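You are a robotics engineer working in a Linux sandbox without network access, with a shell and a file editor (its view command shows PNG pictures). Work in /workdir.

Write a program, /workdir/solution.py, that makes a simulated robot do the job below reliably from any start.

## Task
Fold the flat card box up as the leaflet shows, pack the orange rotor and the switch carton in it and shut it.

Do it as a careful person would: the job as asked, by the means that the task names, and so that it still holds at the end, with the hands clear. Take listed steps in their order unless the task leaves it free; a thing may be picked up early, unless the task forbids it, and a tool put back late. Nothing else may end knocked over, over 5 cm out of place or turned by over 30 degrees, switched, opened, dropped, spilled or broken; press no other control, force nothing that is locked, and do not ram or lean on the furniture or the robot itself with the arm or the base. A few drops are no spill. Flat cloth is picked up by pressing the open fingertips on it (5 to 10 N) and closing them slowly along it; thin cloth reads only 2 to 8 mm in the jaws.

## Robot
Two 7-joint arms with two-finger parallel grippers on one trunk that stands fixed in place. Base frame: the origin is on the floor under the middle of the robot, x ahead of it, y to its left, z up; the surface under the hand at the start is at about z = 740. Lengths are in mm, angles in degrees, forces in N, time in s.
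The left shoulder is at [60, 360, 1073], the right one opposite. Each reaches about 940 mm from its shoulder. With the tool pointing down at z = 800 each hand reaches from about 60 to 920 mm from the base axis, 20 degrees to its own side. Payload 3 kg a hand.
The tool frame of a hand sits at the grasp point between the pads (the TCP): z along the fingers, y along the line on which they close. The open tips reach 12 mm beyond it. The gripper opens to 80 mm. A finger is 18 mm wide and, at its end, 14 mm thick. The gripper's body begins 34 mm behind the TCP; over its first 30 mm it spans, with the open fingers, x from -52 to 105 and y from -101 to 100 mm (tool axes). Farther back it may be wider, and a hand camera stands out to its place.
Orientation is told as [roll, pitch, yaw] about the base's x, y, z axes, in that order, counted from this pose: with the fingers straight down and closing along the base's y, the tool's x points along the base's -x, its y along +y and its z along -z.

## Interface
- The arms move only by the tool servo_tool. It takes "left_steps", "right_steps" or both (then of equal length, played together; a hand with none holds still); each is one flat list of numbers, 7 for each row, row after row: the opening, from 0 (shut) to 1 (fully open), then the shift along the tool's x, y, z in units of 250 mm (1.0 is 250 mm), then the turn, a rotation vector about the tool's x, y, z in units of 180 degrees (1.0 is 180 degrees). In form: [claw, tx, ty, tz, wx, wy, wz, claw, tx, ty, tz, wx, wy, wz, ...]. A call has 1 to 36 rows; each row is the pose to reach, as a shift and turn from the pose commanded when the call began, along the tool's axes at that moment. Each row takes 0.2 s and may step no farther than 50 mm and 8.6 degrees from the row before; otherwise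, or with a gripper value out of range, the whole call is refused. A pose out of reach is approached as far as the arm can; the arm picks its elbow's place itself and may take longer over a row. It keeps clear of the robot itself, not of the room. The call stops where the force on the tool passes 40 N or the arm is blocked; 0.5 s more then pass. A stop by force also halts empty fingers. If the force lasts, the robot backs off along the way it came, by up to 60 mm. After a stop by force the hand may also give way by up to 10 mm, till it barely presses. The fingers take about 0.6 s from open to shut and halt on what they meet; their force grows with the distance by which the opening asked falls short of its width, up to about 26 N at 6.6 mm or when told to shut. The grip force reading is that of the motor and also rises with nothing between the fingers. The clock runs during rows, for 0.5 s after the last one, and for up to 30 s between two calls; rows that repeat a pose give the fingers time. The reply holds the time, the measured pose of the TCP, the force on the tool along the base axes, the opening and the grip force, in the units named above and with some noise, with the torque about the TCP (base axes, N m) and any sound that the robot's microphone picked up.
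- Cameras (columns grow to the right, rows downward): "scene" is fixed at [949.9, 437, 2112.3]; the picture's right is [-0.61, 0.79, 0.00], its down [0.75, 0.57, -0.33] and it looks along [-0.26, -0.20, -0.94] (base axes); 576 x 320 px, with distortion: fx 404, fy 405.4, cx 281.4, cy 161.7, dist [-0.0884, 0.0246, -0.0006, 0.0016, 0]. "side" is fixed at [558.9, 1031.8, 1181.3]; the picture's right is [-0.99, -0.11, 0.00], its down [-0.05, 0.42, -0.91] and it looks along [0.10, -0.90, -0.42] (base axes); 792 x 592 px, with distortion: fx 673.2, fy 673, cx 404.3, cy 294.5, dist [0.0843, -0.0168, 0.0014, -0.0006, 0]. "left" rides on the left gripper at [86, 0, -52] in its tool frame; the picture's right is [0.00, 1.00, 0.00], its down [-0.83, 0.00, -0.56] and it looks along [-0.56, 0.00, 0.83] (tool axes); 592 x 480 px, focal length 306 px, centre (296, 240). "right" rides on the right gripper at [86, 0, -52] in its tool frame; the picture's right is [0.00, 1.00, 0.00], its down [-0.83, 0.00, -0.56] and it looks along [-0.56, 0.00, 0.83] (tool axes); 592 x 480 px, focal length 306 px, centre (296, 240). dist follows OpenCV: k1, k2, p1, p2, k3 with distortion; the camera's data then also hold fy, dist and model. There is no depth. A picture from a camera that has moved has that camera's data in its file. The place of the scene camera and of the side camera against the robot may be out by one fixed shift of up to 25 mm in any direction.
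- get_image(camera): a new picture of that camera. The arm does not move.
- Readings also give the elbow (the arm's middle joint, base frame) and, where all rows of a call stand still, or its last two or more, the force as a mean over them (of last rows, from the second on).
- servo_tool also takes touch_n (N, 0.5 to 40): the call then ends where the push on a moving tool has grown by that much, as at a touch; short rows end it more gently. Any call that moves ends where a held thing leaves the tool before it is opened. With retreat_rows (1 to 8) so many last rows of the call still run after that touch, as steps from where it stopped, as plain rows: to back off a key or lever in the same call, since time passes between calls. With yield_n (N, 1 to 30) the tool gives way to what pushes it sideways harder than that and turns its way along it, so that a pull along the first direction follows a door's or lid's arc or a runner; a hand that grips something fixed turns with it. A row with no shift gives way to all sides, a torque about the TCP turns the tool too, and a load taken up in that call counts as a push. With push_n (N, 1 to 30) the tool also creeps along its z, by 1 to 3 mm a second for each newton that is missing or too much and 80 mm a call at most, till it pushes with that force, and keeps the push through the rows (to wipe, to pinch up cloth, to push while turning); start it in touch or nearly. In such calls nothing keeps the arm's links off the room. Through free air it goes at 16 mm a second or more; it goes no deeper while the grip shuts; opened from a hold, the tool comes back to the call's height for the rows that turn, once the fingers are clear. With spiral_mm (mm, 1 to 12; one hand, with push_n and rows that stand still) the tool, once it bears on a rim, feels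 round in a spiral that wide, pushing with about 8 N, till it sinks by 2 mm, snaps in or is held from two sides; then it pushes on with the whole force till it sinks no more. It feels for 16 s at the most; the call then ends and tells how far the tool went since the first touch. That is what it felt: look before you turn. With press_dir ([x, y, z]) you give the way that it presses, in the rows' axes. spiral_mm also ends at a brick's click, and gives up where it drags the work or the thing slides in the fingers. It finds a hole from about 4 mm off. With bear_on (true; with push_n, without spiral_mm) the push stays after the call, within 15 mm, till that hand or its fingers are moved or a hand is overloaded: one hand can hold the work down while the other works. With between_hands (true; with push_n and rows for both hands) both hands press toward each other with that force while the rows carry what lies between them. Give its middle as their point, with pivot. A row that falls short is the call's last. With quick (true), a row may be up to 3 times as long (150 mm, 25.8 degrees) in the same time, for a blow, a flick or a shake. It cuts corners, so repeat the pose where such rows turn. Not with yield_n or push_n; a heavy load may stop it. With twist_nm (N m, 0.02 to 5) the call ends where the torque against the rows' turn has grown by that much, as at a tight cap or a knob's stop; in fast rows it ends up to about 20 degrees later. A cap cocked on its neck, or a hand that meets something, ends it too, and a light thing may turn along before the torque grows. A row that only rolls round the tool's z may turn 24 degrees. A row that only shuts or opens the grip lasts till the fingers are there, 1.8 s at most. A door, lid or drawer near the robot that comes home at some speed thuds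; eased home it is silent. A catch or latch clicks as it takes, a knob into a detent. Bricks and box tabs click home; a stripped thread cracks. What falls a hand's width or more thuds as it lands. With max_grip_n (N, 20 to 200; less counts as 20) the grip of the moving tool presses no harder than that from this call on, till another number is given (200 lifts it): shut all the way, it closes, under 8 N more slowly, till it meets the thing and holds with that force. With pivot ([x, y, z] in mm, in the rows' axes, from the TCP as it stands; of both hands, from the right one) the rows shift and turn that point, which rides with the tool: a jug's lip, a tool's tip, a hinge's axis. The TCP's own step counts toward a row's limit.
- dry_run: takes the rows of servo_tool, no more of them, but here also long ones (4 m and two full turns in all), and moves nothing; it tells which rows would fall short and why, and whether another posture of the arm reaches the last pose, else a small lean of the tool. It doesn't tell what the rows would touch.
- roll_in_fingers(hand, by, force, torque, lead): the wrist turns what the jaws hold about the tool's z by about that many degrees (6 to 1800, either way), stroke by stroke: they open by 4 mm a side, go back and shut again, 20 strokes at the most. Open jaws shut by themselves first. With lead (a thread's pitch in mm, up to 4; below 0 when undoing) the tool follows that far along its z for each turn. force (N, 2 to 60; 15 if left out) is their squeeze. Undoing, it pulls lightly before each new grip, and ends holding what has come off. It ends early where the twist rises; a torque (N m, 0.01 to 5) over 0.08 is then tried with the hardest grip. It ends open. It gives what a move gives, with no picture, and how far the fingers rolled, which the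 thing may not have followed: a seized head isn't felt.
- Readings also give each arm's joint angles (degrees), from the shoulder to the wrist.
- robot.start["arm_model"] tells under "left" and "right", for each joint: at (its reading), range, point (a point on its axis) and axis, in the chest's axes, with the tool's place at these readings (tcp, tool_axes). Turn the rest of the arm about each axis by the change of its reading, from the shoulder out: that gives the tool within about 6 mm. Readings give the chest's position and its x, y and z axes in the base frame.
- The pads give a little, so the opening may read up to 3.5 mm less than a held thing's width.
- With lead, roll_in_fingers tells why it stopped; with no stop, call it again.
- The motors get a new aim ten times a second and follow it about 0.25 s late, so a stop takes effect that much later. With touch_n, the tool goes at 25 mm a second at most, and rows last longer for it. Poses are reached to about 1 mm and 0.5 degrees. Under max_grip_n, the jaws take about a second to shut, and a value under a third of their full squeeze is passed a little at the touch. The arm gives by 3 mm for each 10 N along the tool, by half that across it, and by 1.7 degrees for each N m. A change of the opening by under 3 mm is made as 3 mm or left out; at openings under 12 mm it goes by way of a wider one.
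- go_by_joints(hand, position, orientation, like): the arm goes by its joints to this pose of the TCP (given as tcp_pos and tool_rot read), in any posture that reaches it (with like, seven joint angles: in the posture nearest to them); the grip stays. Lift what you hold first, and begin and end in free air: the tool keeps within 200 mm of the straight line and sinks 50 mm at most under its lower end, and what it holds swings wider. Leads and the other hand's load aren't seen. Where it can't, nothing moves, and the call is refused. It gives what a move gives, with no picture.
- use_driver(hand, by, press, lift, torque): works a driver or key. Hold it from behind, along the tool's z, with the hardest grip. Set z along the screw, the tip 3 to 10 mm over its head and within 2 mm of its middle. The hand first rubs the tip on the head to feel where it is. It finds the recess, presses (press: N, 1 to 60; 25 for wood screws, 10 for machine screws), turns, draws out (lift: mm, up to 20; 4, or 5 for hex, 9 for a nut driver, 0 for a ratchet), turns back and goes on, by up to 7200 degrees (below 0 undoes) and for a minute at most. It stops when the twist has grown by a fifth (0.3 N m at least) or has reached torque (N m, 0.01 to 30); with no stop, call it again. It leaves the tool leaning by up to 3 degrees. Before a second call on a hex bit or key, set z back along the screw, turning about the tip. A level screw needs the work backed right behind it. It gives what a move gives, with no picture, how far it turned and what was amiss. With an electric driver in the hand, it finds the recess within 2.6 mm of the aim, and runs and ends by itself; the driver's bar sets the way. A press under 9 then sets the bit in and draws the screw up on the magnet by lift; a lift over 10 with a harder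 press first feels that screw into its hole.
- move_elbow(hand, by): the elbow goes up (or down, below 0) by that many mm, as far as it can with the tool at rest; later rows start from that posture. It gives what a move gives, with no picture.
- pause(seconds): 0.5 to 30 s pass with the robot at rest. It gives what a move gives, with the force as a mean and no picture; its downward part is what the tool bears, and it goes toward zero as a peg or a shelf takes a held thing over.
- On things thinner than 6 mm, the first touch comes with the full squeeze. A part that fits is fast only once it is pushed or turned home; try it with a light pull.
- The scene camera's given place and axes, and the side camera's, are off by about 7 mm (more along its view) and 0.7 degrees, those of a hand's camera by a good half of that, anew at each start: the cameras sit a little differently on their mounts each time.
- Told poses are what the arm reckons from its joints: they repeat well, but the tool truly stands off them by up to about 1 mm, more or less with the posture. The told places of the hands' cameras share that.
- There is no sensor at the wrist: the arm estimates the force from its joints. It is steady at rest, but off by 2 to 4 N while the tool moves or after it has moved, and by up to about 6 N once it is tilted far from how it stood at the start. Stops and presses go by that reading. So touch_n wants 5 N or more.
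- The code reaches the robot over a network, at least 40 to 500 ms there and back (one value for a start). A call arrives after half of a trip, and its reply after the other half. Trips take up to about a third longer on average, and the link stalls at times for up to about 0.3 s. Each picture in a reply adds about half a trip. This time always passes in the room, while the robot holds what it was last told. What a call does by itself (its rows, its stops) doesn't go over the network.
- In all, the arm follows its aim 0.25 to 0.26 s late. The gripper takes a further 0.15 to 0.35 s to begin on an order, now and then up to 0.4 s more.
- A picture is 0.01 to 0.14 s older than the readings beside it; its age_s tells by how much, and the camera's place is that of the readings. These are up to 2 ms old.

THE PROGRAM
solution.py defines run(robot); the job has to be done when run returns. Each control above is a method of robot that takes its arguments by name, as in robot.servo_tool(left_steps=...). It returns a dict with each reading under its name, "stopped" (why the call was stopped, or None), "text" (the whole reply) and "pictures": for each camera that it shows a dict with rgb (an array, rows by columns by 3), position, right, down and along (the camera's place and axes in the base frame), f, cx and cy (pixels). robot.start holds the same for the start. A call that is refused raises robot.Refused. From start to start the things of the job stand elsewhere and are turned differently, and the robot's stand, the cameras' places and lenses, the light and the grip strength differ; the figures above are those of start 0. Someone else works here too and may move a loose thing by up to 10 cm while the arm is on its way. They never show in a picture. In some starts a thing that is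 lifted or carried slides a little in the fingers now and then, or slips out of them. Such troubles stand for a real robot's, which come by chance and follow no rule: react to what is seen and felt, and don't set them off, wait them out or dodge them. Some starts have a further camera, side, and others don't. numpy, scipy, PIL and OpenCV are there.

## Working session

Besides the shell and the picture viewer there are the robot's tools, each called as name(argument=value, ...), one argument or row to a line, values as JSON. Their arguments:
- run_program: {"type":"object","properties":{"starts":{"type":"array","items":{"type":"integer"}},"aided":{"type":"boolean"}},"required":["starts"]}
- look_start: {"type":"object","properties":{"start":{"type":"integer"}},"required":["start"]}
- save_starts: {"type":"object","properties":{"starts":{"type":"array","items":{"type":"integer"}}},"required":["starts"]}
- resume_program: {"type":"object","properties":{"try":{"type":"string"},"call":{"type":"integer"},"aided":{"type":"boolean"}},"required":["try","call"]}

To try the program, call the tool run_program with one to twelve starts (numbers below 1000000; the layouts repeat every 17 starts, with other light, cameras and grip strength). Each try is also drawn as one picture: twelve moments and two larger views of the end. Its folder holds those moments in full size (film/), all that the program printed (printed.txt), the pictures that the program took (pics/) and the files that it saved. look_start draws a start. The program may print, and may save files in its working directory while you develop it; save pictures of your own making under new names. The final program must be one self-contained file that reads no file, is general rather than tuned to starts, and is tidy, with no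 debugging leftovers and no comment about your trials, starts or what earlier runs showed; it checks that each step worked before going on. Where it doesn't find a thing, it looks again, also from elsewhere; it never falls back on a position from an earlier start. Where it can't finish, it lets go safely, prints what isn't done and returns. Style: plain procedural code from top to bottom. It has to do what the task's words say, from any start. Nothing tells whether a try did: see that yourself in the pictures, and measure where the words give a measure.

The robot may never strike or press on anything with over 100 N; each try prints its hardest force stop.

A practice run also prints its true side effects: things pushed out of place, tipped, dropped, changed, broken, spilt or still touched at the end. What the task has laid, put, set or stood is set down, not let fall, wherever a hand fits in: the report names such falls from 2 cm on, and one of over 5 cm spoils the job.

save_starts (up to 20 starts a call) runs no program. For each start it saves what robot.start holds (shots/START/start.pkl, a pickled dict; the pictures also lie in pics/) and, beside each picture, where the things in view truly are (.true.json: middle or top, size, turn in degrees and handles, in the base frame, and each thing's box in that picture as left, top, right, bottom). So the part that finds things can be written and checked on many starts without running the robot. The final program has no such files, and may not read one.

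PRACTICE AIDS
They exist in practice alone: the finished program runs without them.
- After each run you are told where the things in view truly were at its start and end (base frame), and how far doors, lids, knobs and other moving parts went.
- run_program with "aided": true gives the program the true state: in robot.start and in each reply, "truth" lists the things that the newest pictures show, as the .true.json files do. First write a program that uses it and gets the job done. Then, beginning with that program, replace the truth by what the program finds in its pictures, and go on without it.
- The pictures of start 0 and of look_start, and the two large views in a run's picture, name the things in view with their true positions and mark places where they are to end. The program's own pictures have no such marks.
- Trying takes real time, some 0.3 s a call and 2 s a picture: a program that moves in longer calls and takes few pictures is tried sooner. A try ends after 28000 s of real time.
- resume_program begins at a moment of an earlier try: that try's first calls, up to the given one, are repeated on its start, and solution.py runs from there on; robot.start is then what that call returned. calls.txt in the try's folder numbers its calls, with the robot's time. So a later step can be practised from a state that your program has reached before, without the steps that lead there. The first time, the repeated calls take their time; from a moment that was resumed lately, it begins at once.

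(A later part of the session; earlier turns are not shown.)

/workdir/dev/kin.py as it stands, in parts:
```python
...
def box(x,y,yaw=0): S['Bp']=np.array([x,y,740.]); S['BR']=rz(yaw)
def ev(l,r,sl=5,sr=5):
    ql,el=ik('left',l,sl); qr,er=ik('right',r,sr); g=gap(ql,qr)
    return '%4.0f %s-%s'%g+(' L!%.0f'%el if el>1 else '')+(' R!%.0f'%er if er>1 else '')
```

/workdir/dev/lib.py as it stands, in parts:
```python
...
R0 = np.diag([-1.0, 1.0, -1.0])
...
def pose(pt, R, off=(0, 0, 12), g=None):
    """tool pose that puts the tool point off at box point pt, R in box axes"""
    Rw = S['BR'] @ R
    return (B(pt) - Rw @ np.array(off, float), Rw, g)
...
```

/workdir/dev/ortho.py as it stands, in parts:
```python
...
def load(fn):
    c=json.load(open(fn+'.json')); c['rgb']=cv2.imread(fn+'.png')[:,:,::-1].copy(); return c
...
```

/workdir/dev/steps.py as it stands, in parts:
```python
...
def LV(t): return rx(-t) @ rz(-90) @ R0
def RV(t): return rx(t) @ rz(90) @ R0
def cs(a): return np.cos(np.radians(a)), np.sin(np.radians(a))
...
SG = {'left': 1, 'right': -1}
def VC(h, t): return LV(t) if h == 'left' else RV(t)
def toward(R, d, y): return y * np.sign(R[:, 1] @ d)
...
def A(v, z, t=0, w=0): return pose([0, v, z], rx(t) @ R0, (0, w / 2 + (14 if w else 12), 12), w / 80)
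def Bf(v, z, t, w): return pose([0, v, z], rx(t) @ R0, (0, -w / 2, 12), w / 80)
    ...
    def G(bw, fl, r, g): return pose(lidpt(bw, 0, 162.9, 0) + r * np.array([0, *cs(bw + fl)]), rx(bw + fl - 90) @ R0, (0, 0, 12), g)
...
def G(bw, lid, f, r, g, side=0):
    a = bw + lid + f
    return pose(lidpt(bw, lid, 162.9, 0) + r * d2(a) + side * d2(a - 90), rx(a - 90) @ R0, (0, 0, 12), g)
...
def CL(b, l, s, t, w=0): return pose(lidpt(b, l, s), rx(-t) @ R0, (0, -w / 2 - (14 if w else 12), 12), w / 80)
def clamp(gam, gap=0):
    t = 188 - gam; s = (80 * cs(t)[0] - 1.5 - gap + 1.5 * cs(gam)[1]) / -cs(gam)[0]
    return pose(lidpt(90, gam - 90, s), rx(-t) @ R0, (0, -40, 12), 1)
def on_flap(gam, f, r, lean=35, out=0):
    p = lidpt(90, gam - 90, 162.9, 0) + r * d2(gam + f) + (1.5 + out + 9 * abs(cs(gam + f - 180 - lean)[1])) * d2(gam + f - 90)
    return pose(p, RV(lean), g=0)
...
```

```bash
cd /workdir; cat dev/arm.py; cat dev/kin.py; cat dev/ortho.py; cat dev/mk; cat dev/L; cat dev/sides; cat dev/lay.py
```

```text
AM = {'left': {'at': [22.4, -3.34, 4.91, 120.94, 0.4, 62.33, 27.03], 'point': [[60.0, 360.0, 0.0], [60.0, 360.0, 0.0], [43.0, 367.0, 315.5], [116.2, 329.2, 320.3], [452.7, 156.1, 215.4], [452.7, 156.1, 215.4], [531.1, 115.8, 108.5]], 'axis': [[0.0, 0.0, -1.0], [0.3811, 0.9245, 0.0], [0.0539, -0.0222, -0.9983], [0.4587, 0.8886, 0.005], [-0.7885, 0.4044, 0.4635], [0.4558, 0.8901, -0.0012], [-0.0004, 0.0015, 1.0]], 'tcp': [531.1, 115.6, 8.5], 'tool_axes': [[-1.0, 0.0016, -0.0004], [0.0016, 1.0, -0.0015], [0.0004, -0.0015, -1.0]]}, 'right': {'at': [2.9, -10.7, 4.22, 139.84, 1.01, 50.85, 6.4], 'point': [[60.0, -360.0, 0.0], [60.0, -360.0, 0.0], [1.4, -363.0, 310.5], [81.8, -352.8, 325.8], [429.3, -312.3, 147.2], [429.3, -312.3, 147.2], [516.7, -302.4, 40.2]], 'axis': [[0.0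, 0.0, 1.0], [-0.0507, 0.9987, 0.0], [-0.1855, -0.0094, 0.9826], [-0.1228, 0.9923, -0.0137], [0.7705, 0.0866, -0.6315], [-0.1117, 0.9937, 0.0], [-0.0001, 0.0, -1.0]], 'tcp': [516.7, -302.4, -59.8], 'tool_axes': [[-1.0, -0.0002, 0.0001], [-0.0002, 1.0, 0.0], [-0.0001, 0.0, -1.0]]}}
def fk(h, q):
    m = AM[h]; Rr = np.eye(3); t = np.zeros(3); P = []; A = []
    for p, a, d in zip(m['point'], m['axis'], np.array(q) - m['at']):
        p = np.array(p); a = np.array(a); P.append(Rr @ p + t); A.append(Rr @ a)
        Q = Rot.from_rotvec(a * np.radians(d)).as_matrix(); t = t + Rr @ (p - Q @ p); Rr = Rr @ Q
    o = np.array([0, 0, 1073.0])
    return np.array(P) + o, np.array(A), Rr @ np.array(m['tcp']) + t + o, Rr @ np.array(m['tool_axes']).T
def caps(h, q):
    P, A, p, R = fk(h, q); w = P[5]; b = A[5] * (1 if h == 'right' else -1); f = A[4] * np.sign(A[4] @ (w - P[3])); x, y, z = R.T
    return {'upper': (P[1], P[2], 65), 'elbow': (P[3] - 55 * A[3], P[3] + 55 * A[3], 58), 'fore': (w - 310 * f, w - 210 * f, 58), 'thin': (w - 200 * f + 70 * b, w + 80 * b, 32),
            'head': (w, w + 75 * b, 50), 'l6': (w, p - 207 * z, 48), 'l7': (p - 130 * z, p - 250 * z, 45), 'body': (p - 65 * z - 72 * y, p - 65 * z + 72 * y, 32),
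            'block': (p - 50 * z - 38 * x, p - 110 * z - 38 * x, 16), 'cam': (p - 56 * z + 88 * x, p - 100 * z + 40 * x, 18)}
def gap(ql, qr):
    a = caps('left', ql); b = caps('right', qr); s = np.linspace(0, 1, 14)[:, None]; best = []
    for i, (p0, p1, r) in a.items():
        for j, (q0, q1, t) in b.items():
            best.append((np.linalg.norm((p0 + s * (p1 - p0))[:, None] - (q0 + s * (q1 - q0))[None], axis=2).min() - r - t, i, j))
    return min(best)
def clear():
    r = S['last']; g = gap(r['left_joint angles'], r['right_joint angles'])
    with open('joints.txt', 'a') as f: print('%.0f' % r['clock'], r['left_joint angles'], r['right_joint angles'], '%.0f %s %s' % g, '%.0f %.0f' % (swivel('left'), swivel('right')), file=f)
    if g[0] < 25 and (g[0] < S.get('gap', 99) - 4 or g[1:] != S.get('who')): log('   gap %.0f %s-%s' % g); S['gap'] = g[0]; S['who'] = g[1:]
    if g[0] > 40: S['gap'] = 99
def swivel(h, q=None):
    if q is None: q = S['last'][h + '_joint angles']
    P, A, p, R = fk(h, q); ax = P[5] - P[1]; ax /= np.linalg.norm(ax); e = P[3] - P[1]; e -= ax * (e @ ax)
    up = np.array([0, 0, 1.]) - ax * ax[2]; up /= np.linalg.norm(up); out = np.cross(up, ax) * (1 if h == 'left' else -1)
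    return np.degrees(np.arctan2(e @ out, e @ up))
def elbow(h, by):
    r = note(S['robot'].move_elbow(hand=h, by=by)); log('elbow', h, '%.0f' % swivel(h), r['text'][:80].split('\n')[0])
exec(open('/workdir/dev/lib.py').read()); exec(open('/workdir/dev/arm.py').read()); exec(open('/workdir/dev/steps.py').read())
from scipy.optimize import least_squares
LIM={'left':[[-164,164],[-99,99],[-164,164],[6,174],[-164,164],[-33,179],[-209,119]]}
LIM['right']=LIM['left']
def swivel(h,q):
    P,A,p,R=fk(h,q); ax=P[5]-P[1]; ax/=np.linalg.norm(ax); e=P[3]-P[1]; e-=ax*(e@ax)
    up=np.array([0,0,1.])-ax*ax[2]; up/=np.linalg.norm(up); out=np.cross(up,ax)*(1 if h=='left' else -1)
    return np.degrees(np.arctan2(e@out,e@up))
def ik(h,w,sw=5):
    p,R,_=w
    def f(q):
        P,A,pp,RR=fk(h,q); return np.r_[pp-p,200*Rot.from_matrix(RR.T@R).as_rotvec(),(swivel(h,q)-sw)*.3]
    q0=[-10,25,20,110,0,45,-45] if h=='left' else [40,30,5,100,0,45,-45]
    r=least_squares(f,q0,bounds=np.array(LIM[h],float).T); return r.x,np.abs(r.fun[:6]).max()
def box(x,y,yaw=0): S['Bp']=np.array([x,y,740.]); S['BR']=rz(yaw)
def ev(l,r,sl=5,sr=5):
    ql,el=ik('left',l,sl); qr,er=ik('right',r,sr); g=gap(ql,qr)
    return '%4.0f %s-%s'%g+(' L!%.0f'%el if el>1 else '')+(' R!%.0f'%er if er>1 else '')
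import json,numpy as np,cv2,glob
def load(fn):
    c=json.load(open(fn+'.json')); c['rgb']=cv2.imread(fn+'.png')[:,:,::-1].copy(); return c
def project(c,P):
    P=np.asarray(P,float)-np.array(c['position'])
    x=P@np.array(c['right']);y=P@np.array(c['down']);z=P@np.array(c['along'])
    x=x/z;y=y/z
    if 'dist' in c:
        k1,k2,p1,p2,k3=c['dist'];r2=x*x+y*y;s=1+k1*r2+k2*r2*r2+k3*r2**3
        x,y=x*s+2*p1*x*y+p2*(r2+2*x*x),y*s+p1*(r2+2*y*y)+2*p2*x*y
    return np.stack([c['cx']+c['f']*x,c['cy']+c.get('fy',c['f'])*y],-1),z
def ortho(c,cen,yaw,ur=(-170,170),vr=(-220,370),z=743,s=2.5):
    v=np.arange(vr[1],vr[0],-1/s);u=np.arange(ur[1],ur[0],-1/s)
    V,U=np.meshgrid(v,u);a=np.radians(yaw)
    P=np.stack([cen[0]+U*np.cos(a)-V*np.sin(a),cen[1]+U*np.sin(a)+V*np.cos(a),0*U+z],-1)
    q,d=project(c,P)
    return cv2.remap(c['rgb'],q[...,0].astype('f4')-0.5,q[...,1].astype('f4')-0.5,cv2.INTER_CUBIC)
if __name__=='__main__':
    for s in range(17):
        T={}
        for c in ['scene','side','left','right']:
            for t in json.load(open(f'shots/{s}/pics/000_{c}.true.json'))['things']: T[t['name']]=t
        if s==0: acc={}
        b=T['flat card box']
        # yaw from pivots
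        yaw=b['yaw']
        if 'flat card box lid' in T and 'flat card box inner wall' in T:
            d=np.array(T['flat card box lid']['centre'])-T['flat card box inner wall']['centre']; yaw=np.degrees(np.arctan2(-d[0],d[1]))
        a=np.radians(yaw);M=np.array([[np.cos(a),np.sin(a),0],[-np.sin(a),np.cos(a),0],[0,0,1]])
        for n,t in T.items():
            if 'pivot' in t:
                acc.setdefault(n,[]).append(np.r_[M@(np.array(t['pivot'])-b['centre']),M@(np.array(t['centre'])-b['centre']), M@(np.array(t.get('handles',[t['centre']])[0])-b['centre'])])
    for n,v in acc.items(): print(n,len(v),np.round(np.mean(v,0),1), np.round(np.std(v,0).max(),1))
    c=load('shots/1/pics/000_left')
    im=ortho(c,(599,76),0).copy()
    for v in range(-200,371,50):
        x=int((370-v)*2.5);cv2.line(im,(x,0),(x,12),(255,255,255));cv2.putText(im,str(v),(x,25),0,.4,(255,255,255))
    for u in range(-150,151,50):
        y=int((170-u)*2.5);cv2.line(im,(0,y),(12,y),(255,255,255));cv2.putText(im,str(u),(14,y),0,.4,(255,255,255))
    cv2.imwrite('dev/m.png',im[:,:,::-1])
#!/bin/bash
cd /workdir; cat dev/lib.py dev/arm.py dev/steps.py > solution.py; cat >> solution.py
#!/bin/bash
d=$(ls -d /workdir/runs/* | tail -1); echo $d; cat $d/log.txt | sed 's/  */ /g; s/-0\.0/0/g'
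#!/bin/bash
cd /workdir; d=$(ls -d runs/* | tail -1); python3 - $d ${1:-8} <<'F'
import sys,glob
from PIL import Image
fs=sorted(glob.glob(sys.argv[1]+'/pics/*side.png'))[-int(sys.argv[2]):]
m=Image.new('RGB',(min(4,len(fs))*330,(len(fs)+3)//4*300))
for i,f in enumerate(fs): m.paste(Image.open(f).crop((250,100,580,400)),(i%4*330,i//4*300))
m.save('dev/m.png')
F
import sys; sys.path.insert(0,'dev')
from ortho import *
tiles=[]
for s in range(17):
    c=load(f'shots/{s}/pics/000_scene')
    im=ortho(c,(0,0),0,ur=(300,1100),vr=(-450,850),z=740,s=0.28).copy()
    for y,col in ((-360,(255,0,255)),(360,(0,255,255))):
        cv2.circle(im,(int((850-y)*.28),int((1100-60)*.28)),int(805*.28),col,1)
    for x in (400,600,800,1000): cv2.line(im,(0,int((1100-x)*.28)),(8,int((1100-x)*.28)),(255,255,255))
    cv2.putText(im,str(s),(10,14),0,.5,(255,255,0),2)
    tiles.append(im)
tiles+= [tiles[0]*0]*3
m=np.vstack([np.hstack(tiles[i*4:i*4+4]) for i in range(5)])
cv2.imwrite('dev/m.png',m[:,:,::-1])
```

```bash
cd /workdir; python3 dev/lay.py; ls runs | tail -3; ls shots/1/pics; python3 -c "
import json
for s in range(17):
    T={}
    import os
    for c in ['scene','side','left','right']:
        f=f'shots/{s}/pics/000_{c}.true.json'
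        if os.path.exists(f):
            for t in json.load(open(f))['things']: T[t['name']]=t
    print(s, ' | '.join('%s %s y%s'%(n[:8],[round(x) for x in t['centre'][:2]],round(t.get('yaw',0))) for n,t in T.items() if not n.startswith('flat card box ')))
"
```

```text
053_start1
054_start1
055_start1
000_left.json
000_left.png
000_left.true.json
000_right.json
000_right.png
000_right.true.json
000_scene.json
000_scene.png
000_scene.true.json
000_side.json
000_side.png
000_side.true.json
0 flat car [639, 216] y23 | orange r [727, -183] y5 | switch c [779, -59] y52
1 flat car [599, 76] y0 | orange r [602, -228] y-91 | switch c [424, -190] y-151
2 flat car [634, 163] y-19 | orange r [766, -55] y-87 | switch c [793, -183] y155
3 flat car [665, 265] y-4 | orange r [864, -49] y-44 | switch c [631, -104] y140
4 flat car [605, 74] y-17 | orange r [829, -150] y31 | switch c [594, -194] y-22
5 flat car [746, 295] y17 | orange r [747, -68] y-125 | switch c [609, -36] y-30
6 flat car [696, 204] y1 | orange r [760, -114] y-116 | switch c [602, -73] y-101
7 flat car [670, 100] y1 | orange r [851, -262] y47 | switch c [685, -197] y-79
8 flat car [570, 187] y2 | orange r [781, -156] y-28 | switch c [544, -175] y-119
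9 flat car [655, -17] y-7 | orange r [915, -151] y-81 | switch c [570, -297] y144
10 flat car [644, 115] y8 | orange r [599, -127] y-50 | switch c [620, -261] y-137
11 flat car [568, 65] y-2 | orange r [636, -211] y-89 | switch c [497, -232] y-21
12 flat car [652, 215] y29 | orange r [752, -101] y27 | switch c [580, -40] y-43
13 flat car [587, 126] y17 | orange r [758, -135] y65 | switch c [556, -208] y16 | leaflet [914, 175] y-81
14 flat car [569, 142] y15 | orange r [770, -194] y-74 | switch c [427, -231] y-97 | leaflet [859, 189] y-95
15 flat car [539, 113] y15 | orange r [677, -138] y134 | switch c [479, -195] y67
16 flat car [535, 155] y7 | orange r [711, -176] y26 | switch c [505, -109] y-24
```

View /workdir/dev/m.png

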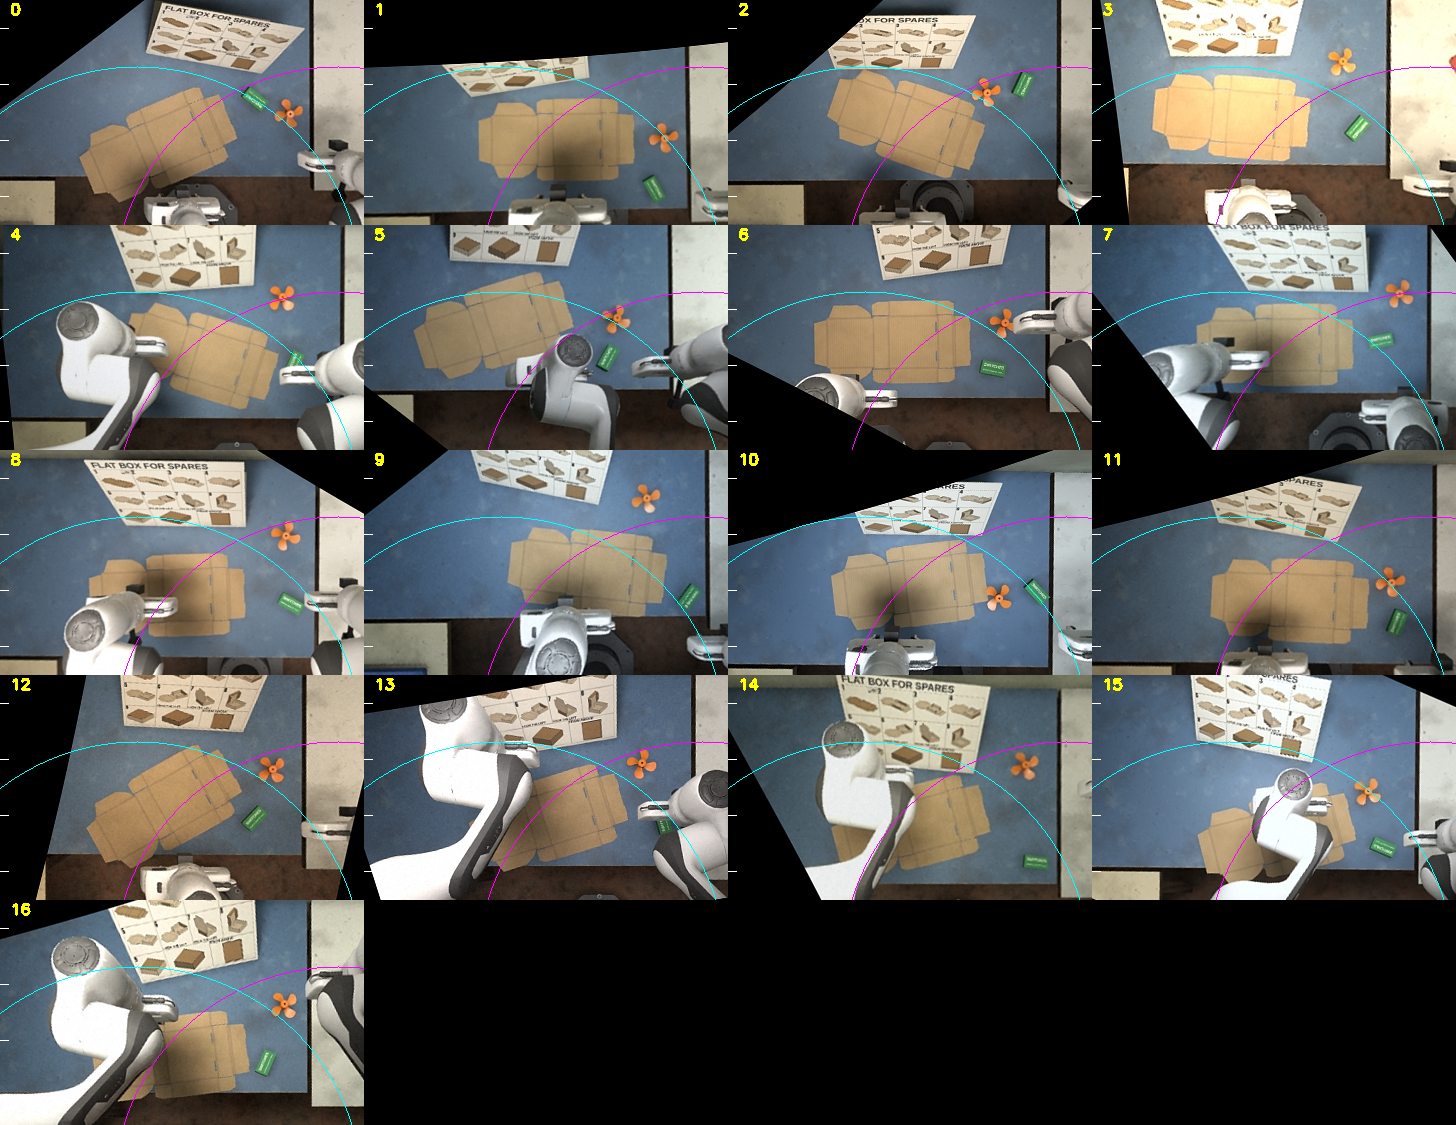

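```bash
cd /workdir; cat > dev/chk.py <<'E'
exec(open('/workdir/dev/kin.py').read())
def sp(h,s,u,z,v=20):
    R=VC(h,20); e=SG[h]
    return pose([s*u,e*v,z],R,(9,toward(R,-s*U,12),12))
def hp(h,u,v,t=20): return pose([u,v,3],VC(h,t),(9,0,12))
def ear(h,s,du,dv): return pose([s*(91.5-du),SG[h]*(83+dv),21],VC(h,0))
def wing(s,a): 
    R=LV(18); return pose([s*(87+40*cs(a)[0]),270,40*cs(a)[1]],R,(9,toward(R,-s*U,12),12))
cases={
'farL':lambda:(sp('left',1,148,1),hp('right',-10,-45)),
'nearR':lambda:(hp('left',10,45),sp('right',-1,148,1)),
'nearL':lambda:(sp('left',-1,148,1),hp('right',10,-45)),
'farR':lambda:(hp('left',-10,45),sp('right',1,148,1)),
'sqLfar':lambda:(sp('left',1,60,30),sp('right',-1,60,30)),
'sqLfar0':lambda:(sp('left',1,152,17),sp('right',-1,152,17)),
'sqLnear':lambda:(sp('left',-1,60,30),sp('right',1,60,30)),
'FEfar':lambda:(hp('left',0,165),ear('right',1,-15,-25)),
'FEnear':lambda:(hp('left',0,165),ear('right',-1,-15,-25)),
'FEnearin':lambda:(hp('left',0,165),ear('right',-1,80,-10)),
'BEfar':lambda:(ear('left',1,0,-30),hp('right',0,-165)),
'BEnear':lambda:(ear('left',-1,0,-30),hp('right',0,-165)),
'front':lambda:(pose([0,87,53],LV(15)),Bf(-88,20,0,22)),
'front25':lambda:(pose([0,87,53],LV(15)),A(-48,75,26,42)),
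'wingF12':lambda:(wing(1,0),hp('right',0,178,12)),
'wingF20':lambda:(wing(1,0),hp('right',0,178,20)),
'wingN20':lambda:(wing(-1,0),hp('right',0,178,20)),
'wingN20t':lambda:(wing(-1,172),hp('right',0,178,20)),
'flap':lambda:(pose([0,292,38],LV(10),(-9,0,12)),hp('right',0,178,20)),
'flapy':lambda:(pose([0,318,38],R0,(0,-12,12)),hp('right',0,178,20)),
'raise':lambda:(G(78,4,36,24,0),pose([0,-84,56],RV(45),(9,0,12))),
'shut':lambda:(CL(90,44,86,45,80),pose([0,-84,56],RV(45),(9,0,12))),
'tuck':lambda:(clamp(166),on_flap(166,103,25)),
}
for n,f in cases.items():
    s='%-9s'%n
    for x in (435,520,615):
        for y in (110,):
            box(x,y); l,r=f(); s+=' | %-26s'%ev(l,r,20,5)
    print(s)
E
time python3 dev/chk.py; tail -3 runs/055_start1/joints.txt; head -3 runs/015_start1/joints.txt 2>/dev/null
```

```text
farL      |   40 body-body             |   40 body-body             |   40 body-body            
nearR     |   40 body-body             |   40 body-body             |   40 body-body            
nearL     |   40 body-body             |   40 body-body             |   40 body-body            
farR      |   20 head-head             |   40 body-body             |   43 body-body R!9        
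sqLfar    |   12 body-body             |   12 body-body             |   12 body-body            
sqLfar0   |  135 body-body             |  135 body-body             |  135 body-body            
sqLnear   |  -38 head-head             |   12 body-body             |   12 body-body            
FEfar     |  107 head-head             |  120 head-head             |  114 head-head            
FEnear    |  102 head-l6               |  114 head-l6               |  117 head-l6              
FEnearin  |  111 head-l6               |  136 head-l6               |  134 head-head            
BEfar     |  112 head-head             |  106 head-head             |  103 head-head            
BEnear    |   92 l6-head               |   98 l6-head               |  109 l6-head              
front     |   28 block-body            |   28 block-body            |   28 block-body           
front25   |   73 block-body            |   73 block-body            |   73 block-body           
wingF12   |   26 head-l6               |   26 head-l6               |   58 head-l6 R!14         
wingF20   |   53 head-l6               |   53 head-l6               |   67 head-l6 R!6          
wingN20   |   39 head-head             |   60 body-block            |   61 block-body R!6       
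wingN20t  |   36 block-body            |   36 block-body            |   41 block-block R!6      
flap      |   46 block-block           |   46 block-block           |   53 block-block R!6      
flapy     |   19 body-block            |   19 body-block            |   25 body-block R!6       
raise     |   82 body-head             |   81 body-head             |   85 body-head            
shut      |  124 body-block            |  124 body-block            |  124 body-block           
tuck      |   51 body-block            |   51 body-block            |   51 body-block           
686 [21.2, 25.2, 4.3, 131.5, 8.8, 20.5, 17.7] [36.1, 21.9, -13.5, 129.0, 72.7, 39.0, -129.6] 121 body block 2 -5
691 [20.7, 22.8, 4.1, 132.6, 8.7, 21.9, 17.3] [36.1, 21.9, -13.5, 129.0, 72.7, 39.0, -129.6] 126 body block 2 -5
693 [15.6, 8.8, 2.8, 137.5, 9.3, 31.9, 11.3] [36.1, 21.9, -13.5, 128.9, 72.7, 39.0, -129.5] 192 body block 0 -5
real	0m5.653s
user	0m5.714s
sys	0m0.068s
```

```bash
cd /workdir; python3 - <<'E'
import json,cv2,numpy as np,os
tiles=[]
for s in range(17):
    for c in ['right','side']:
        f=f'shots/{s}/pics/000_{c}.true.json'
        if not os.path.exists(f): continue
        for t in json.load(open(f))['things']:
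            if t['name']=='orange rotor':
                if not tiles: print(t)
                b=t.get('box') or t.get('picture_box')
                if b is None: b=[v for k,v in t.items() if 'box' in k][0]
                w=b[2]-b[0]
                im=cv2.imread(f'shots/{s}/pics/000_{c}.png'); cx,cy=(b[0]+b[2])/2,(b[1]+b[3])/2
                tiles.append((w,c,cv2.resize(cv2.getRectSubPix(im,(int(w*1.2),int(w*1.2)),(cx,cy)),(330,330),interpolation=cv2.INTER_CUBIC),s))
            if t['name']=='switch carton' and s==1: print(t)
r=sorted([t for t in tiles if t[1]=='right'],key=lambda t:-t[0])[:2]+sorted([t for t in tiles if t[1]=='side'],key=lambda t:-t[0])[:2]
print([(t[0],t[1],t[3]) for t in r])
cv2.imwrite('dev/m.png',np.hstack([t[2] for t in r]))
E
```

```text
{'name': 'orange rotor', 'centre': [727.0, -183.0, 749.0], 'size': [101.0, 101.0, 19.0], 'yaw': 5.0, 'tilt': 0, 'foot_top_z': [740.0, 759.0], 'box': [241, 152, 325, 230]}
{'name': 'switch carton', 'centre': [424.0, -190.0, 749.0], 'size': [85.0, 45.0, 18.0], 'yaw': -151.0, 'tilt': 0, 'foot_top_z': [740.0, 758.0], 'box': [392, 0, 472, 83]}
{'name': 'switch carton', 'centre': [424.0, -190.0, 749.0], 'size': [85.0, 45.0, 18.0], 'yaw': -151.0, 'tilt': 0, 'foot_top_z': [740.0, 758.0], 'box': [372, 387, 444, 424]}
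[(88, 'right', 1), (84, 'right', 0), (115, 'side', 16), (98, 'side', 10)]
```

View /workdir/dev/m.png

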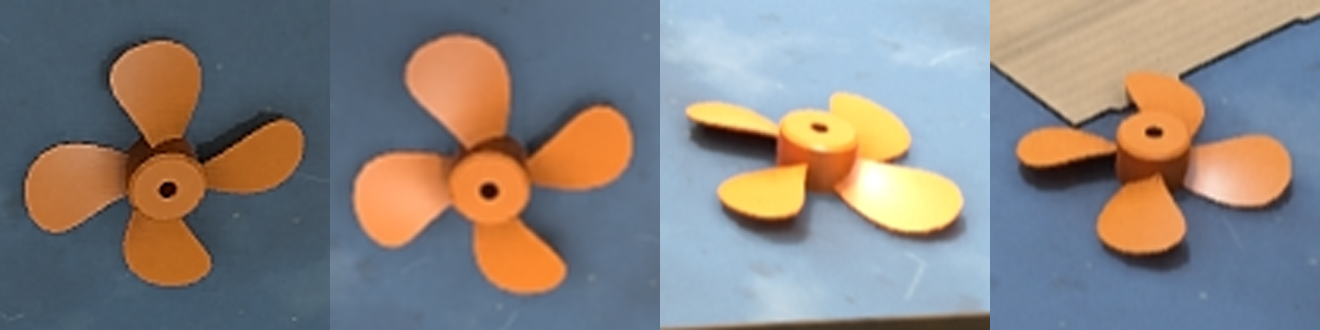

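```bash
cd /workdir; ls runs/036_start1; grep -l "click" runs/*/log.txt | head; for r in $(grep -l "click" runs/*/log.txt | head -2); do d=$(dirname $r); echo == $d; head -3 $d/calls.txt | cut -c1-200; cat $r | sed 's/  */ /g; s/-0\.0/0/g' | tail -28 | cut -c1-170; ls $d/*.py 2>/dev/null && sed -n '/^def run/,$p' $d/*.py; done
```

```text
calls.txt
film
film.png
log.txt
pics
printed.txt
solution.py
runs/035_start1/log.txt
== runs/035_start1
1 3.2 s servo_tool
2 5.4 s servo_tool
3 7.4 s servo_tool
s t=334 L 1 89 44.4 F -0.4 2.8 14.8 w51 R -1 -83 11.6 F -0.1 0.8 -0.4 w16 | 0 -0 y2 Ls=92 Rs=91 LB=83 RB=82 fw=90 wt=78 iw=101
ff 0.0 89.6 78.3 100.8 []
press t=335 R -0 -82 11.0 F -0.4 1.2 2.5 w16 | 0 -0 y2 wt=80 iw=99
ff 0.1 89.6 80.3 98.8 []
 >> heard: click, click
press t=337 R 0 -82 10.9 F -0.6 1.3 5.5 w16 | 0 -0 y2 
ff 0.0 89.6 80.4 98.7 ['heard: click, click']
press t=338 R 0 -82 10.8 F -2.1 0.1 9.9 w16 | 0 -0 y2 
ff 0.0 89.6 80.4 98.7 []
press t=340 R 0 -82 10.6 F -3.3 -0.4 13.5 w16 | 0 -0 y2 wt=82 iw=97
ff 0.2 89.9 82.2 97.0 []
up t=342 R 0 -84 57.8 F 0.7 -0.7 0.5 w16 | 0 -0 y2 
ff 0.1 89.5 82.4 96.8 []
end t=355 L -1 87 113.8 F -1.7 1.9 -1.3 w52 R 1 -83 57.6 F 0 -1.4 0.1 w16 | -1 -2 y2 Ls=90 LB=82 RB=81
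ff 0.0 89.5 82.4 96.8 []
runs/035_start1/solution.py
def run(robot):
    init(robot); h='right'; R=[h]
    def snd():
        t=S['last']['text']; log('ff', S['last']['right_finger_force'], ang('front wall'), ang('wall top'), ang('inner wall'), [l for l in t.split('\n') if 'sound' in l or 'click' in l or 'hear' in l])
    try:
        st('s'); snd()
        for z in (10,8,6,4):
            mv(h, pose([0, -83, z], R0), step=2, hold=2); st('press', R); snd()
        rise(h, 70); st('up', R); snd(); pic('left')
        rise('left', 130); note(robot.pause(seconds=10))
        pic('side'); st('end'); snd()
    except Halt as e: log('halt', e)
```

```bash
cd /workdir; for d in 033 034 036 037; do d=$(ls -d runs/${d}_*); echo == $d; sed -n '/^def run/,$p' $d/solution.py | cut -c1-220; cat $d/log.txt | sed 's/  */ /g; s/-0\.0/0/g' | grep -v '^ff' | tail -22 | cut -c1-150;  done
```

```text
== runs/033_start1
def run(robot):
    init(robot); h='right'; R=[h]
    def snd():
        t=S['last']['text']; log('ff', S['last']['right_finger_force'], ang('front wall'), ang('wall top'), ang('inner wall'), [l for l in t.split('\n') if 'sound' in l or 'click' in l or 'hear' in l])
    try:
        st('s'); snd()
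        mv(h, pose([0, -83, 14], R0, g=7.5/80), hold=5); st('w7.5', R); snd()
        for z in (11,9,7,5,3.5):
            mv(h, pose([0, -83, z], R0), step=2, hold=2); st('press', R); snd()
            if ang('wall top')>85: break
        pic('left')
        mv(h, pose([0, -83, 12], R0, g=.2), hold=5); st('open', R); snd()
        rise(h, 70); st('up', R); snd(); pic('left')
        rise('left', 130); note(robot.pause(seconds=3))
        pic('side'); st('end')
    except Halt as e: log('halt', e)
s t=318 L 1 89 44.3 F -1.2 4.9 13.7 w50 R -1 -78 15.7 F 0.8 2.6 1.9 w20 | 0 0 y2 t1 Ls=91 Rs=91 LB=84 RB=83 fw=89 wt=85 iw=80
 >> stopped in row 3 (left hand): the force on the tool passed its limit at 40 N 
HALT t=320 L 3 89 46.4 F -3.3 2.7 5.8 w52 R 0 -83 13.9 F 1.5 -2.9 1.0 w11 | 1 -1 y2 LB=82 RB=81 fw=90 wt=70 iw=108
halt stopped in row 3 (left hand): the force on the tool passed its limit at 40 N (the readings are from after the stop); the commanded pose is now th
== runs/034_start1
def run(robot):
    init(robot); h='right'; R=[h]
    def snd():
        t=S['last']['text']; log('ff', S['last']['right_finger_force'], ang('front wall'), ang('wall top'), ang('inner wall'), [l for l in t.split('\n') if 'sound' in l or 'click' in l or 'hear' in l])
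    try:
        st('s'); snd()
        mv(h, pose([0, -83, 14], R0, g=7.5/80), hold=5); st('w7.5', R); snd()
        for z in (11,9,7,5,3.5):
            mv(h, pose([0, -83, z], R0), step=2, hold=2); st('press', R); snd()
            if ang('wall top')>85: break
        pic('left')
        mv(h, pose([0, -83, 12], R0, g=.2), hold=5); st('open', R); snd()
        rise(h, 70); st('up', R); snd(); pic('left')
        rise('left', 130); note(robot.pause(seconds=3))
        pic('side'); st('end')
    except Halt as e: log('halt', e)
s t=321 L 1 89 44.3 F -0.8 4.1 13.8 w50 R -1 -80 16.3 F 1.9 -0.5 0.1 w14 | 0 -0 y2 t1 Ls=91 Rs=91 LB=84 RB=82 fw=90 wt=72 iw=101
w7.5 t=323 R 0 -83 14.1 F -0.7 -0.1 1.0 w9 | 0 -0 y2 wt=70 iw=110
press t=325 R 0 -83 14.1 F -2.4 -1.5 8.2 w9 | 0 -0 y2 
press t=326 R 0 -83 14.1 F -4.3 -2.9 12.9 w9 | 0 -0 y2 
press t=328 R 0 -83 14.0 F -5.8 -3.7 17.2 w9 | 0 -0 y2 
press t=329 R 1 -83 13.9 F -7.8 -5.4 21.5 w9 | 1 -0 y2 wt=71 iw=109
press t=331 R 1 -83 13.7 F -8.9 -6.0 23.6 w9 | 1 -0 y2 wt=72 iw=108
open t=334 R 0 -83 11.5 F -0.1 0.8 -0.4 w16 | 1 -0 y2 wt=78 iw=101
up t=336 R 1 -83 57.4 F 0.6 -0.3 -0.8 w16 | 1 -0 y2 
end t=343 L 1 88 113.9 F -1.5 1.4 0.4 w52 R 1 -83 57.3 F 0.6 -0.5 -0.2 w16 | 0 -0 y2 Ls=89
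== runs/036_start1
def run(robot):
    init(robot); h='right'; R=[h]
    try:
        mv(h, pose([0, -83, 20], R0, g=.2)); mv(h, pose([0, -83, 0], R0), step=2, hold=2); st('press', R); log(ang('wall top'))
        rise(h, 120); pic('scene'); setbox()
        mv('left', pose([100, 300, 130], LV(22), g=0))
        hold_lid(); wings(); pic('side'); flap(); pic('side')
    except Halt as e: log('halt', e); pic('side')
press t=361 R 1 -81 9.6 F -5.6 -1.5 19.8 w16 | 0 1 y2 Ls=90 Rs=91 LB=82 RB=81 fw=90 wt=89 iw=90
88.8
hold t=379 R -2 192 4.1 F -3.3 -7.8 21.4 w50 | -0 0 y2 fw=90
eng d-5 z-0.4 t=391 L 144 262 5.7 F 9.6 4.6 -1.8 R -2 192 4.4 F -4.1 -5.8 21.3 w50 | 1 1 y2 Rw=2
a40 t=394 L 133 262 33.5 F 8.1 4.0 0.0 | 1 1 y2 Rw=40
a90 t=398 L 101 260 41.3 F -1.1 2.0 -0.8 | 1 1 y2 Rw=24
top t=401 L 69 260 24.9 F 1.9 1.4 -0.2 | 1 1 y2 
rel t=406 L 122 260 89.1 F 0.2 2.2 -0.1 | 1 1 y2 
 >> the left forearm leant on something, up to 6 N
 >> the left forearm leant on something, up to 8 N
eng d-5 z0.6 t=419 L -142 261 4.3 F -9.6 6.8 1.9 R 1 193 4.7 F 2.0 -2.4 18.5 w50 | 2 1 y2 
a40 t=422 L -130 261 32.2 F -0.9 1.0 -0.8 | 2 1 y2 Lw=5
halt slip
== runs/037_start1
def run(robot):
    init(robot); h='right'; R=[h]
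    try:
        pic('scene'); setbox()
        mv('left', pose([100, 300, 130], LV(6), g=0))
        hold_lid(); wings(); flap(); pic('side')
    except Halt as e: log('halt', e); pic('side')
 >> right: row 12 (row 12: the arm would meet the other arm; short by 7.0 mm and 2.0 degrees)
HALT t=369 L 100 300 130.7 F -1.1 0.7 0.6 R 1 176 120.9 F 0.3 -0.7 -0.5 w50 | -0 0 y2 Ls=90 Rs=91 LB=82 RB=81 fw=90 wt=89 iw=90
halt reach
```

```bash
cd /workdir; for d in 031 032 ; do d=$(ls -d runs/${d}_*); echo == $d; sed -n '/^def run/,$p' $d/solution.py | grep -v 'snd()\:\|t=S' | cut -c1-200; cat $d/log.txt | sed 's/  */ /g; s/-0\.0/0/g' | grep -v '^ff' | tail -16 | cut -c1-130;  done; grep -l "def grip_front" runs/*/solution.py | head -1; grep -l "opened t" runs/*/log.txt | tail -1 | xargs cat | sed 's/  */ /g; s/-0\.0/0/g' | cut -c1-130 | tail -18
```

```text
== runs/031_start1
def run(robot):
    init(robot); h='right'; R=[h]
    try:
        st('s'); log(S['T']['inner wall'], S['T']['wall top'])
        mv(h, pose([0, -83, 7], R0, g=0), step=2, hold=3); st('press', R); snd()
        mv(h, pose([0, -83, 7], R0, g=.2), hold=5); st('open', R); snd()
        mv(h, pose([0, -83, 4], R0), step=2, hold=3); st('press', R); snd()
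        mv(h, pose([0, -83, 4], R0, g=0), hold=5); st('shut', R); snd()
        mv(h, pose([0, -83, 4], R0, g=.2), hold=5); st('open', R); snd()
        rise(h, 70); st('up', R)
        mv(h, pose([0, 0, 110], RV(0), g=1)); pic(h)
        st('end')
    except Halt as e: log('halt', e)
s t=323 L 1 88 44.4 F -0.3 2.7 14.3 w50 R -0 -83 15.5 F 1.1 0.2 -0.9 w9 | 0 0 y1 Ls=91 Rs=91 LB=84 RB=83 fw=90 wt=69 iw=111
{'name': 'flat card box inner wall', 'centre': [538.0, -2.0, 772.0], 'handles': [[538.0, -3.0, 754.0]], 'moves': 'turns', 'axis': 
press t=326 R 0 -83 14.2 F -6.2 -4.4 15.5 w9 | 0 0 y2 
open t=329 R 0 -83 14.3 F 0.9 2.4 -0.7 w16 | 0 -1 y1 wt=71 iw=104
press t=331 R 1 -82 11.9 F -2.4 -3.4 16.2 w16 | 0 -1 y2 iw=103
shut t=333 R 2 -83 12.0 F -2.7 -3.4 16.5 w9 | 0 0 y1 iw=109
open t=336 R 2 -83 12.0 F 1.7 -0.5 -0.8 w16 | 0 0 y1 
up t=338 R -0 -83 58.3 F 0.5 0.8 -0.6 w16 | 0 0 y1 
end t=341 L 1 88 44.5 F -0.7 3.5 14.3 w51 R -0 1 109.5 F -0.4 -1.6 0.2 w80 | 0 0 y1 iw=108
== runs/032_start1
def run(robot):
    init(robot); h='right'; R=[h]
    try:
        st('s'); snd(); pic('left')
        for z in (8,5,2):
            mv(h, pose([0, -83, z], R0), step=2, hold=2); st('press', R); snd()
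        mv(h, pose([0, -83, 3], R0, g=6/80), hold=5); st('w6', R); snd()
        mv(h, pose([0, -83, 1], R0), hold=3); st('more', R); snd(); pic('left')
        mv(h, pose([0, -83, 12], R0, g=.2), hold=5); st('open', R); snd()
        rise(h, 70); st('up', R); snd(); pic('left')
    except Halt as e: log('halt', e)
s t=336 L 1 88 44.4 F -0.3 3.4 13.5 w51 R 2 -83 12.1 F 1.7 -0.5 -0.8 w16 | -0 0 y1 Ls=92 Rs=91 LB=84 RB=83 fw=90 wt=70 iw=109
press t=339 R 2 -82 11.9 F 0.7 -6.1 23.9 w16 | -0 0 y1 
press t=341 R 2 -82 11.9 F 0.7 -5.8 29.4 w16 | -0 0 y1 
press t=342 R 2 -81 11.9 F -2.0 -7.8 36.2 w16 | -0 0 y1 
w6 t=345 R 2 -82 11.9 F -2.0 -9.7 35.1 w10 | -0 0 y1 
 >> stopped in row 2 (right hand): the force on the tool passed its limit at 42 N 
HALT t=346 L 2 89 46.4 F -0.1 3.3 2.3 w52 R 3 -83 11.9 F -0.4 -3.7 4.3 w9 | 1 0 y1 wt=71
halt stopped in row 2 (right hand): the force on the tool passed its limit at 42 N (the readings are from after the stop); the com
runs/039_start1/solution.py
opened t=286 R -0 -149 85.2 F 2.0 -1.2 1.4 w42 | 0 -0 y2 Ls=91 Rs=90 LF=88 RF=88 LB=82 RB=82 fw=63 wt=18 iw=5
r80 t=288 R -0 -113 87.6 F 2.6 -2.3 1.2 w42 | 0 -0 y2 LF=89 RF=89 fw=86
psi45 t=290 R 0 -89 71.7 F 1.9 -5.0 2.6 w42 | 0 -0 y2 fw=90 wt=36 iw=12
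psi25 t=292 R 0 -77 59.3 F 0.1 -4.3 4.0 w42 | 0 -0 y2 wt=57 iw=11
B z46 w42 t=294 R 0 -70 53.5 F 1.3 -1.8 4.2 w42 | 0 -0 y2 wt=73
B z43 w42 t=296 R 0 -67 47.8 F 1.7 -0.5 2.8 w42 | 0 -0 y2 wt=86
B z37 w42 t=298 R 0 -67 40.5 F 2.0 -3.1 5.1 w42 | 0 -0 y2 wt=98
B z30 w38 t=301 R 1 -69 32.5 F 2.8 -3.5 6.0 w38 | 0 -0 y2 iw=27
B z24 w30 t=302 R 1 -73 25.7 F 1.9 -3.9 6.8 w29 | 0 -0 y2 wt=99 iw=46
 >> stopped in row 4 (right hand): the held thing left the tool; the commanded pose is now the measured one
HALT t=305 L 2 89 46.4 F -1.6 2.8 6.4 w51 R 1 -77 23.7 F 1.3 -4.7 2.8 w19 | 0 1 y2 Rs=89 LB=84 RB=83 fw=89 wt=90 iw=73
halt stopped in row 4 (right hand): the held thing left the tool; the commanded pose is now the measured onegrep: warning: stray \ before :
grep: warning: stray \ before :
```

```bash
cd /workdir; for d in 050 051 052; do d=$(ls -d runs/${d}_*); echo == $d; sed -n '/^def run/,$p' $d/solution.py | cut -c1-240; done;  cat runs/052*/log.txt | sed 's/  */ /g; s/-0\.0/0/g' | cut -c1-140 | head -24; cat runs/055*/log.txt | sed 's/  */ /g; s/-0\.0/0/g' | cut -c1-140
```

```text
== runs/050_start1
def run(robot):
    init(robot); h='right'; R=[h]
    try:
        pic('scene'); setbox()
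        fold_over('left', R0, (0, -12, 12), [0, 302.4, 0], V, 45, 90, 'lid flap', rest=35)
        mv('left', pose([0,350,110], LV(10))); shift('right',[0,0,20],step=4,hold=2); sync('right')
        press_front()
        mv('left', pose([0,200,110], LV(0), g=.7))
        fold_ear('left', 1, True, 11); fold_ear('left', -1, True, 11); mv('left', pose([0,250,110], LV(0), g=0))
        pic('scene'); setbox(); st('ears'); grip_front(); raise_lid()
        mv('right', tray(0,g=.4), step=3, hold=3); press_front(20); shut(); tuck()
    except Halt as e: log('halt', e); pic('side')
== runs/051_start1
def run(robot):
    init(robot); h='right'; R=[h]
    try:
        pic('scene'); setbox(); raise_lid()
        mv('right', tray(0,g=.4), step=3, hold=3); press_front(20); shut(); tuck()
    except Halt as e: log('halt', e); pic('side')
== runs/052_start1
def run(robot):
    init(robot); h='right'; R=[h]
    try:
        pic('scene'); setbox()
        mv('left', pose([0, 360, 100], LV(10))); fold_over('left', LV(10), (-9, 0, 12), [0, 302.4, 0], V, 45, 108, 'lid flap', rest=34)
        shift('right',[0,0,20],step=4,hold=2); sync('right')
        press_front(20)
        mv('left', pose([0,200,110], LV(0), g=.7))
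        fold_ear('left', 1, True, 11); fold_ear('left', -1, True, 11); mv('left', pose([0,250,130], LV(0), g=0))
        pic('scene'); setbox(); st('ears'); raise_lid()
        setbox(); shut(); tuck()
    except Halt as e: log('halt', e); pic('side')
re t=535 L 1 345 17.8 F -0.9 3.6 0.2 | -0 -0 y2 Ls=90 Rs=91 LB=82 RB=81 fw=90 wt=89 iw=90 flap=39 Lw=91 Rw=91
a45 t=537 L 1 340 24.3 F -0.6 2.7 -1.3 | -0 -0 y2 flap=49
a90 t=540 L 1 313 35.5 F 0.7 5.4 -1.8 | -0 -0 y2 flap=89
top t=543 L 1 302 35.7 F 0.1 4.3 1.7 | -0 -0 y2 flap=107
rel t=549 L 1 349 88.9 F 0.3 3.2 -1.5 | -0 -0 y2 flap=57
anchor t=565 R -0 -77 62.2 F -3.6 -0.7 18.9 | -2 -1 y2 
 in t=573 L 87 60 21.5 F -1.6 1.2 0.1 w56 | -2 -1 y2 RB=139 fw=90
 pinch t=576 L 87 52 21.1 F -3.2 0.5 -2.0 w11 | -2 -1 y2 RB=172
 out t=580 L 82 112 21.6 F -0.3 1.8 -1.2 w46 | -2 -1 y2 Rs=90 RB=94
 in t=588 L -87 61 21.5 F 1.1 2.9 -1.2 w56 | -2 -1 y2 LB=133
 pinch t=592 L -88 52 21.2 F -2.6 2.0 0.8 w12 | -1 -1 y2 Ls=91 LB=168 wt=90 iw=89
 out t=596 L -81 112 21.3 F 0.9 1.8 2.1 w46 | 2 -1 y1 LB=92 fw=90
ears t=599 L -6 250 130.2 F 0.4 0.5 0.0 R 1 -76 62.0 F 1.2 -1.9 18.4 | 0 -0 y1 
pinch t=607 L 1 311 24.4 F 1.1 5.7 1.6 w3 | 0 -0 y1 flap=70
lift t=610 L 0 269 143.4 F 0.7 3.8 -0.1 w3 R 1 -76 62.0 F 0.2 -2.5 19.0 | 0 -0 y1 t1 fw=90 bw=21 lid=14 flap=50
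lift t=613 L 0 176 217.1 F -3.1 3.1 2.6 w3 R 1 -76 62.0 F 0.9 -2.4 19.1 | 0 -0 y1 bw=53 lid=13 flap=43
 gap 3 l7-thin
 >> left: row 6 (row 6: the arm would meet the other arm; short by 16.0 mm and 4.0 degrees)
HALT t=615 L 0 71 234.1 F 0.4 3.2 -0.2 w3 R 1 -76 62.0 F 0.6 -2.0 19.1 | 0 -0 y1 fw=90 wt=91 iw=88 bw=81 lid=11
halt reach
top t=616 L -0 110 235.2 F 0.5 2.1 0.4 w3 R 1 -76 62.2 F 0.3 -2.3 19.1 | 0 -0 y1 Ls=91 Rs=90 LB=92 RB=94 fw=90 wt=91 iw=89 bw=72 lid=11 flap
down t=619 L 2 270 142.8 F 0.4 1.6 -0.6 w3 | 0 -0 y1 bw=32 lid=1 flap=51
free t=622 L 1 275 198.9 F 0.8 1.8 -0.5 w36 R 1 -76 62.2 F 0.9 -2.2 18.2 | 0 -0 y1 bw=25 lid=-0
under t=628 L 1 291 62.8 F 0.3 4.4 0.2 | 0 -0 y1 bw=24 flap=62
up 65 10 t=634 L 1 155 175.1 F -0.9 3.8 -0.6 | 0 -0 y1 bw=67 lid=7 flap=57
up 90 28 t=640 L 1 55 124.9 F 0.2 4.4 0.2 | 0 -0 y1 bw=91 lid=27
up 90 28 t=643 L 1 82 93.7 F -0.3 4.6 0.2 w80 | 0 -0 y1 
up 90 44 t=646 L 1 67 78.7 F -0.7 3.3 0.3 w80 | 0 -0 y1 lid=43
clamp t=654 L 2 57 64.0 F 0.2 2.1 0.5 w80 R -1 -146 76.1 F 1.8 -2.0 1.9 | -1 -11 y1 lid=60
f65 t=660 L 2 57 63.6 F 0.1 2.7 -0.2 w80 R -0 -88 104.6 F 1.3 -3.2 2.6 | -1 -4 y1 lid=64 flap=74
f85 t=662 L 2 58 63.6 F 0 3.3 0.1 w80 R 0 -82 97.7 F 1.3 -4.3 3.5 | -1 2 y1 bw=89 lid=68 flap=75
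f105 t=665 L 2 58 63.6 F -0.1 5.0 -0.5 w80 R 0 -76 92.6 F 1.2 -4.3 3.5 | -1 2 y1 bw=87 lid=69 flap=93
g159 t=668 L 2 55 62.1 F 0.2 5.6 -0.7 w80 R 1 -78 81.5 F 1.4 -4.2 2.5 | -1 -0 y1 lid=73 flap=97
g163 t=671 L 1 53 60.0 F 0.2 5.0 -1.5 w80 R 1 -80 71.9 F 1.6 -4.8 2.0 | -2 -1 y1 RB=92 bw=86 lid=78
g166 t=674 L 2 52 58.3 F 0.1 5.6 -0.7 w80 R 0 -81 69.7 F 2.1 -5.4 1.9 | -1 -1 y1 LB=91 RB=90 lid=81 flap=93
out t=678 L 2 51 58.2 F -0.8 2.5 0.5 w80 R 0 -176 93.5 F 1.3 -0.2 0.6 | -1 -2 y1 
g170 t=680 L 2 51 56.9 F 0.2 4.0 2.6 w80 | -2 -3 y1 LB=90 lid=83
g175 t=682 L 1 50 53.2 F -0.3 2.4 0.0 w80 | -2 -4 y1 lid=88 flap=90
g180 t=684 L 1 50 49.9 F -1.3 1.9 1.2 w80 | -2 -4 y1 bw=88 lid=93 flap=86
g182 t=686 L 2 50 49.8 F -0.9 2.5 2.7 w80 | -1 -4 y1 lid=95 flap=85
rel t=691 L 1 57 62.9 F -0.2 1.2 -0.9 w80 | -1 -4 y1 
end t=704 L 1 117 143.4 F 2.4 0.4 1.2 w80 | -1 -4 y1 
```

```bash
cd /workdir; ls runs/055_start1/pics | head -8; ls runs/031_start1/pics | head; cat runs/031_start1/pics/$(ls runs/031_start1/pics | grep right.json | tail -1) | head -c 600; echo; python3 -c "
import pickle
d=pickle.load(open('shots/1/start.pkl','rb')); print(d.keys()); print(d['arm_model']['right']['range'] if 'range' in d['arm_model']['right'] else [j for j in d['arm_model']['right']]); print({k:(v if k!='rgb' else v.shape) for k,v in d['pictures']['left'].items()})"; cat runs/055_start1/printed.txt | tail -5; du -sh runs
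```

```text
361_scene.json
361_scene.png
366_side.json
366_side.png
370_side.json
370_side.png
372_side.json
372_side.png
212_right.json
212_right.png
{"position": [536.0, -8.1, 914.8], "right": [-0.9997, -0.0239, -0.0093], "down": [-0.0251, 0.8302, 0.5568], "along": [-0.0056, 0.5568, -0.8306], "f": 306.0, "cx": 296.0, "cy": 240.0, "age_s": 0.035}
dict_keys(['stopped', 'text', 'clock', 'left_tcp_pos', 'left_tool_rot', 'left_wrist_force', 'left_wrist_torque', 'left_gripper_width', 'left_finger_force', 'left_joint angles', 'left_elbow', 'right_tcp_pos', 'right_tool_rot', 'right_wrist_force', 'right_wrist_torque', 'right_gripper_width', 'right_finger_force', 'right_joint angles', 'right_elbow', 'chest position', 'chest axes', 'pictures', 'arm_model'])
[[-164.0, 164.0], [-99.0, 99.0], [-164.0, 164.0], [6.0, 174.0], [-164.0, 164.0], [-33.0, 179.0], [-209.0, 119.0]]
{'position': array([ 445.4,  115.7, 1132.3]), 'right': array([ 0.0021,  1.    , -0.0019]), 'down': array([ 8.258e-01, -7.000e-04,  5.639e-01]), 'along': array([ 0.5639, -0.0027, -0.8258]), 'f': 306.0, 'cx': 296.0, 'cy': 240.0, 'age_s': 0.032, 'rgb': (480, 592, 3)}
334M	runs
```

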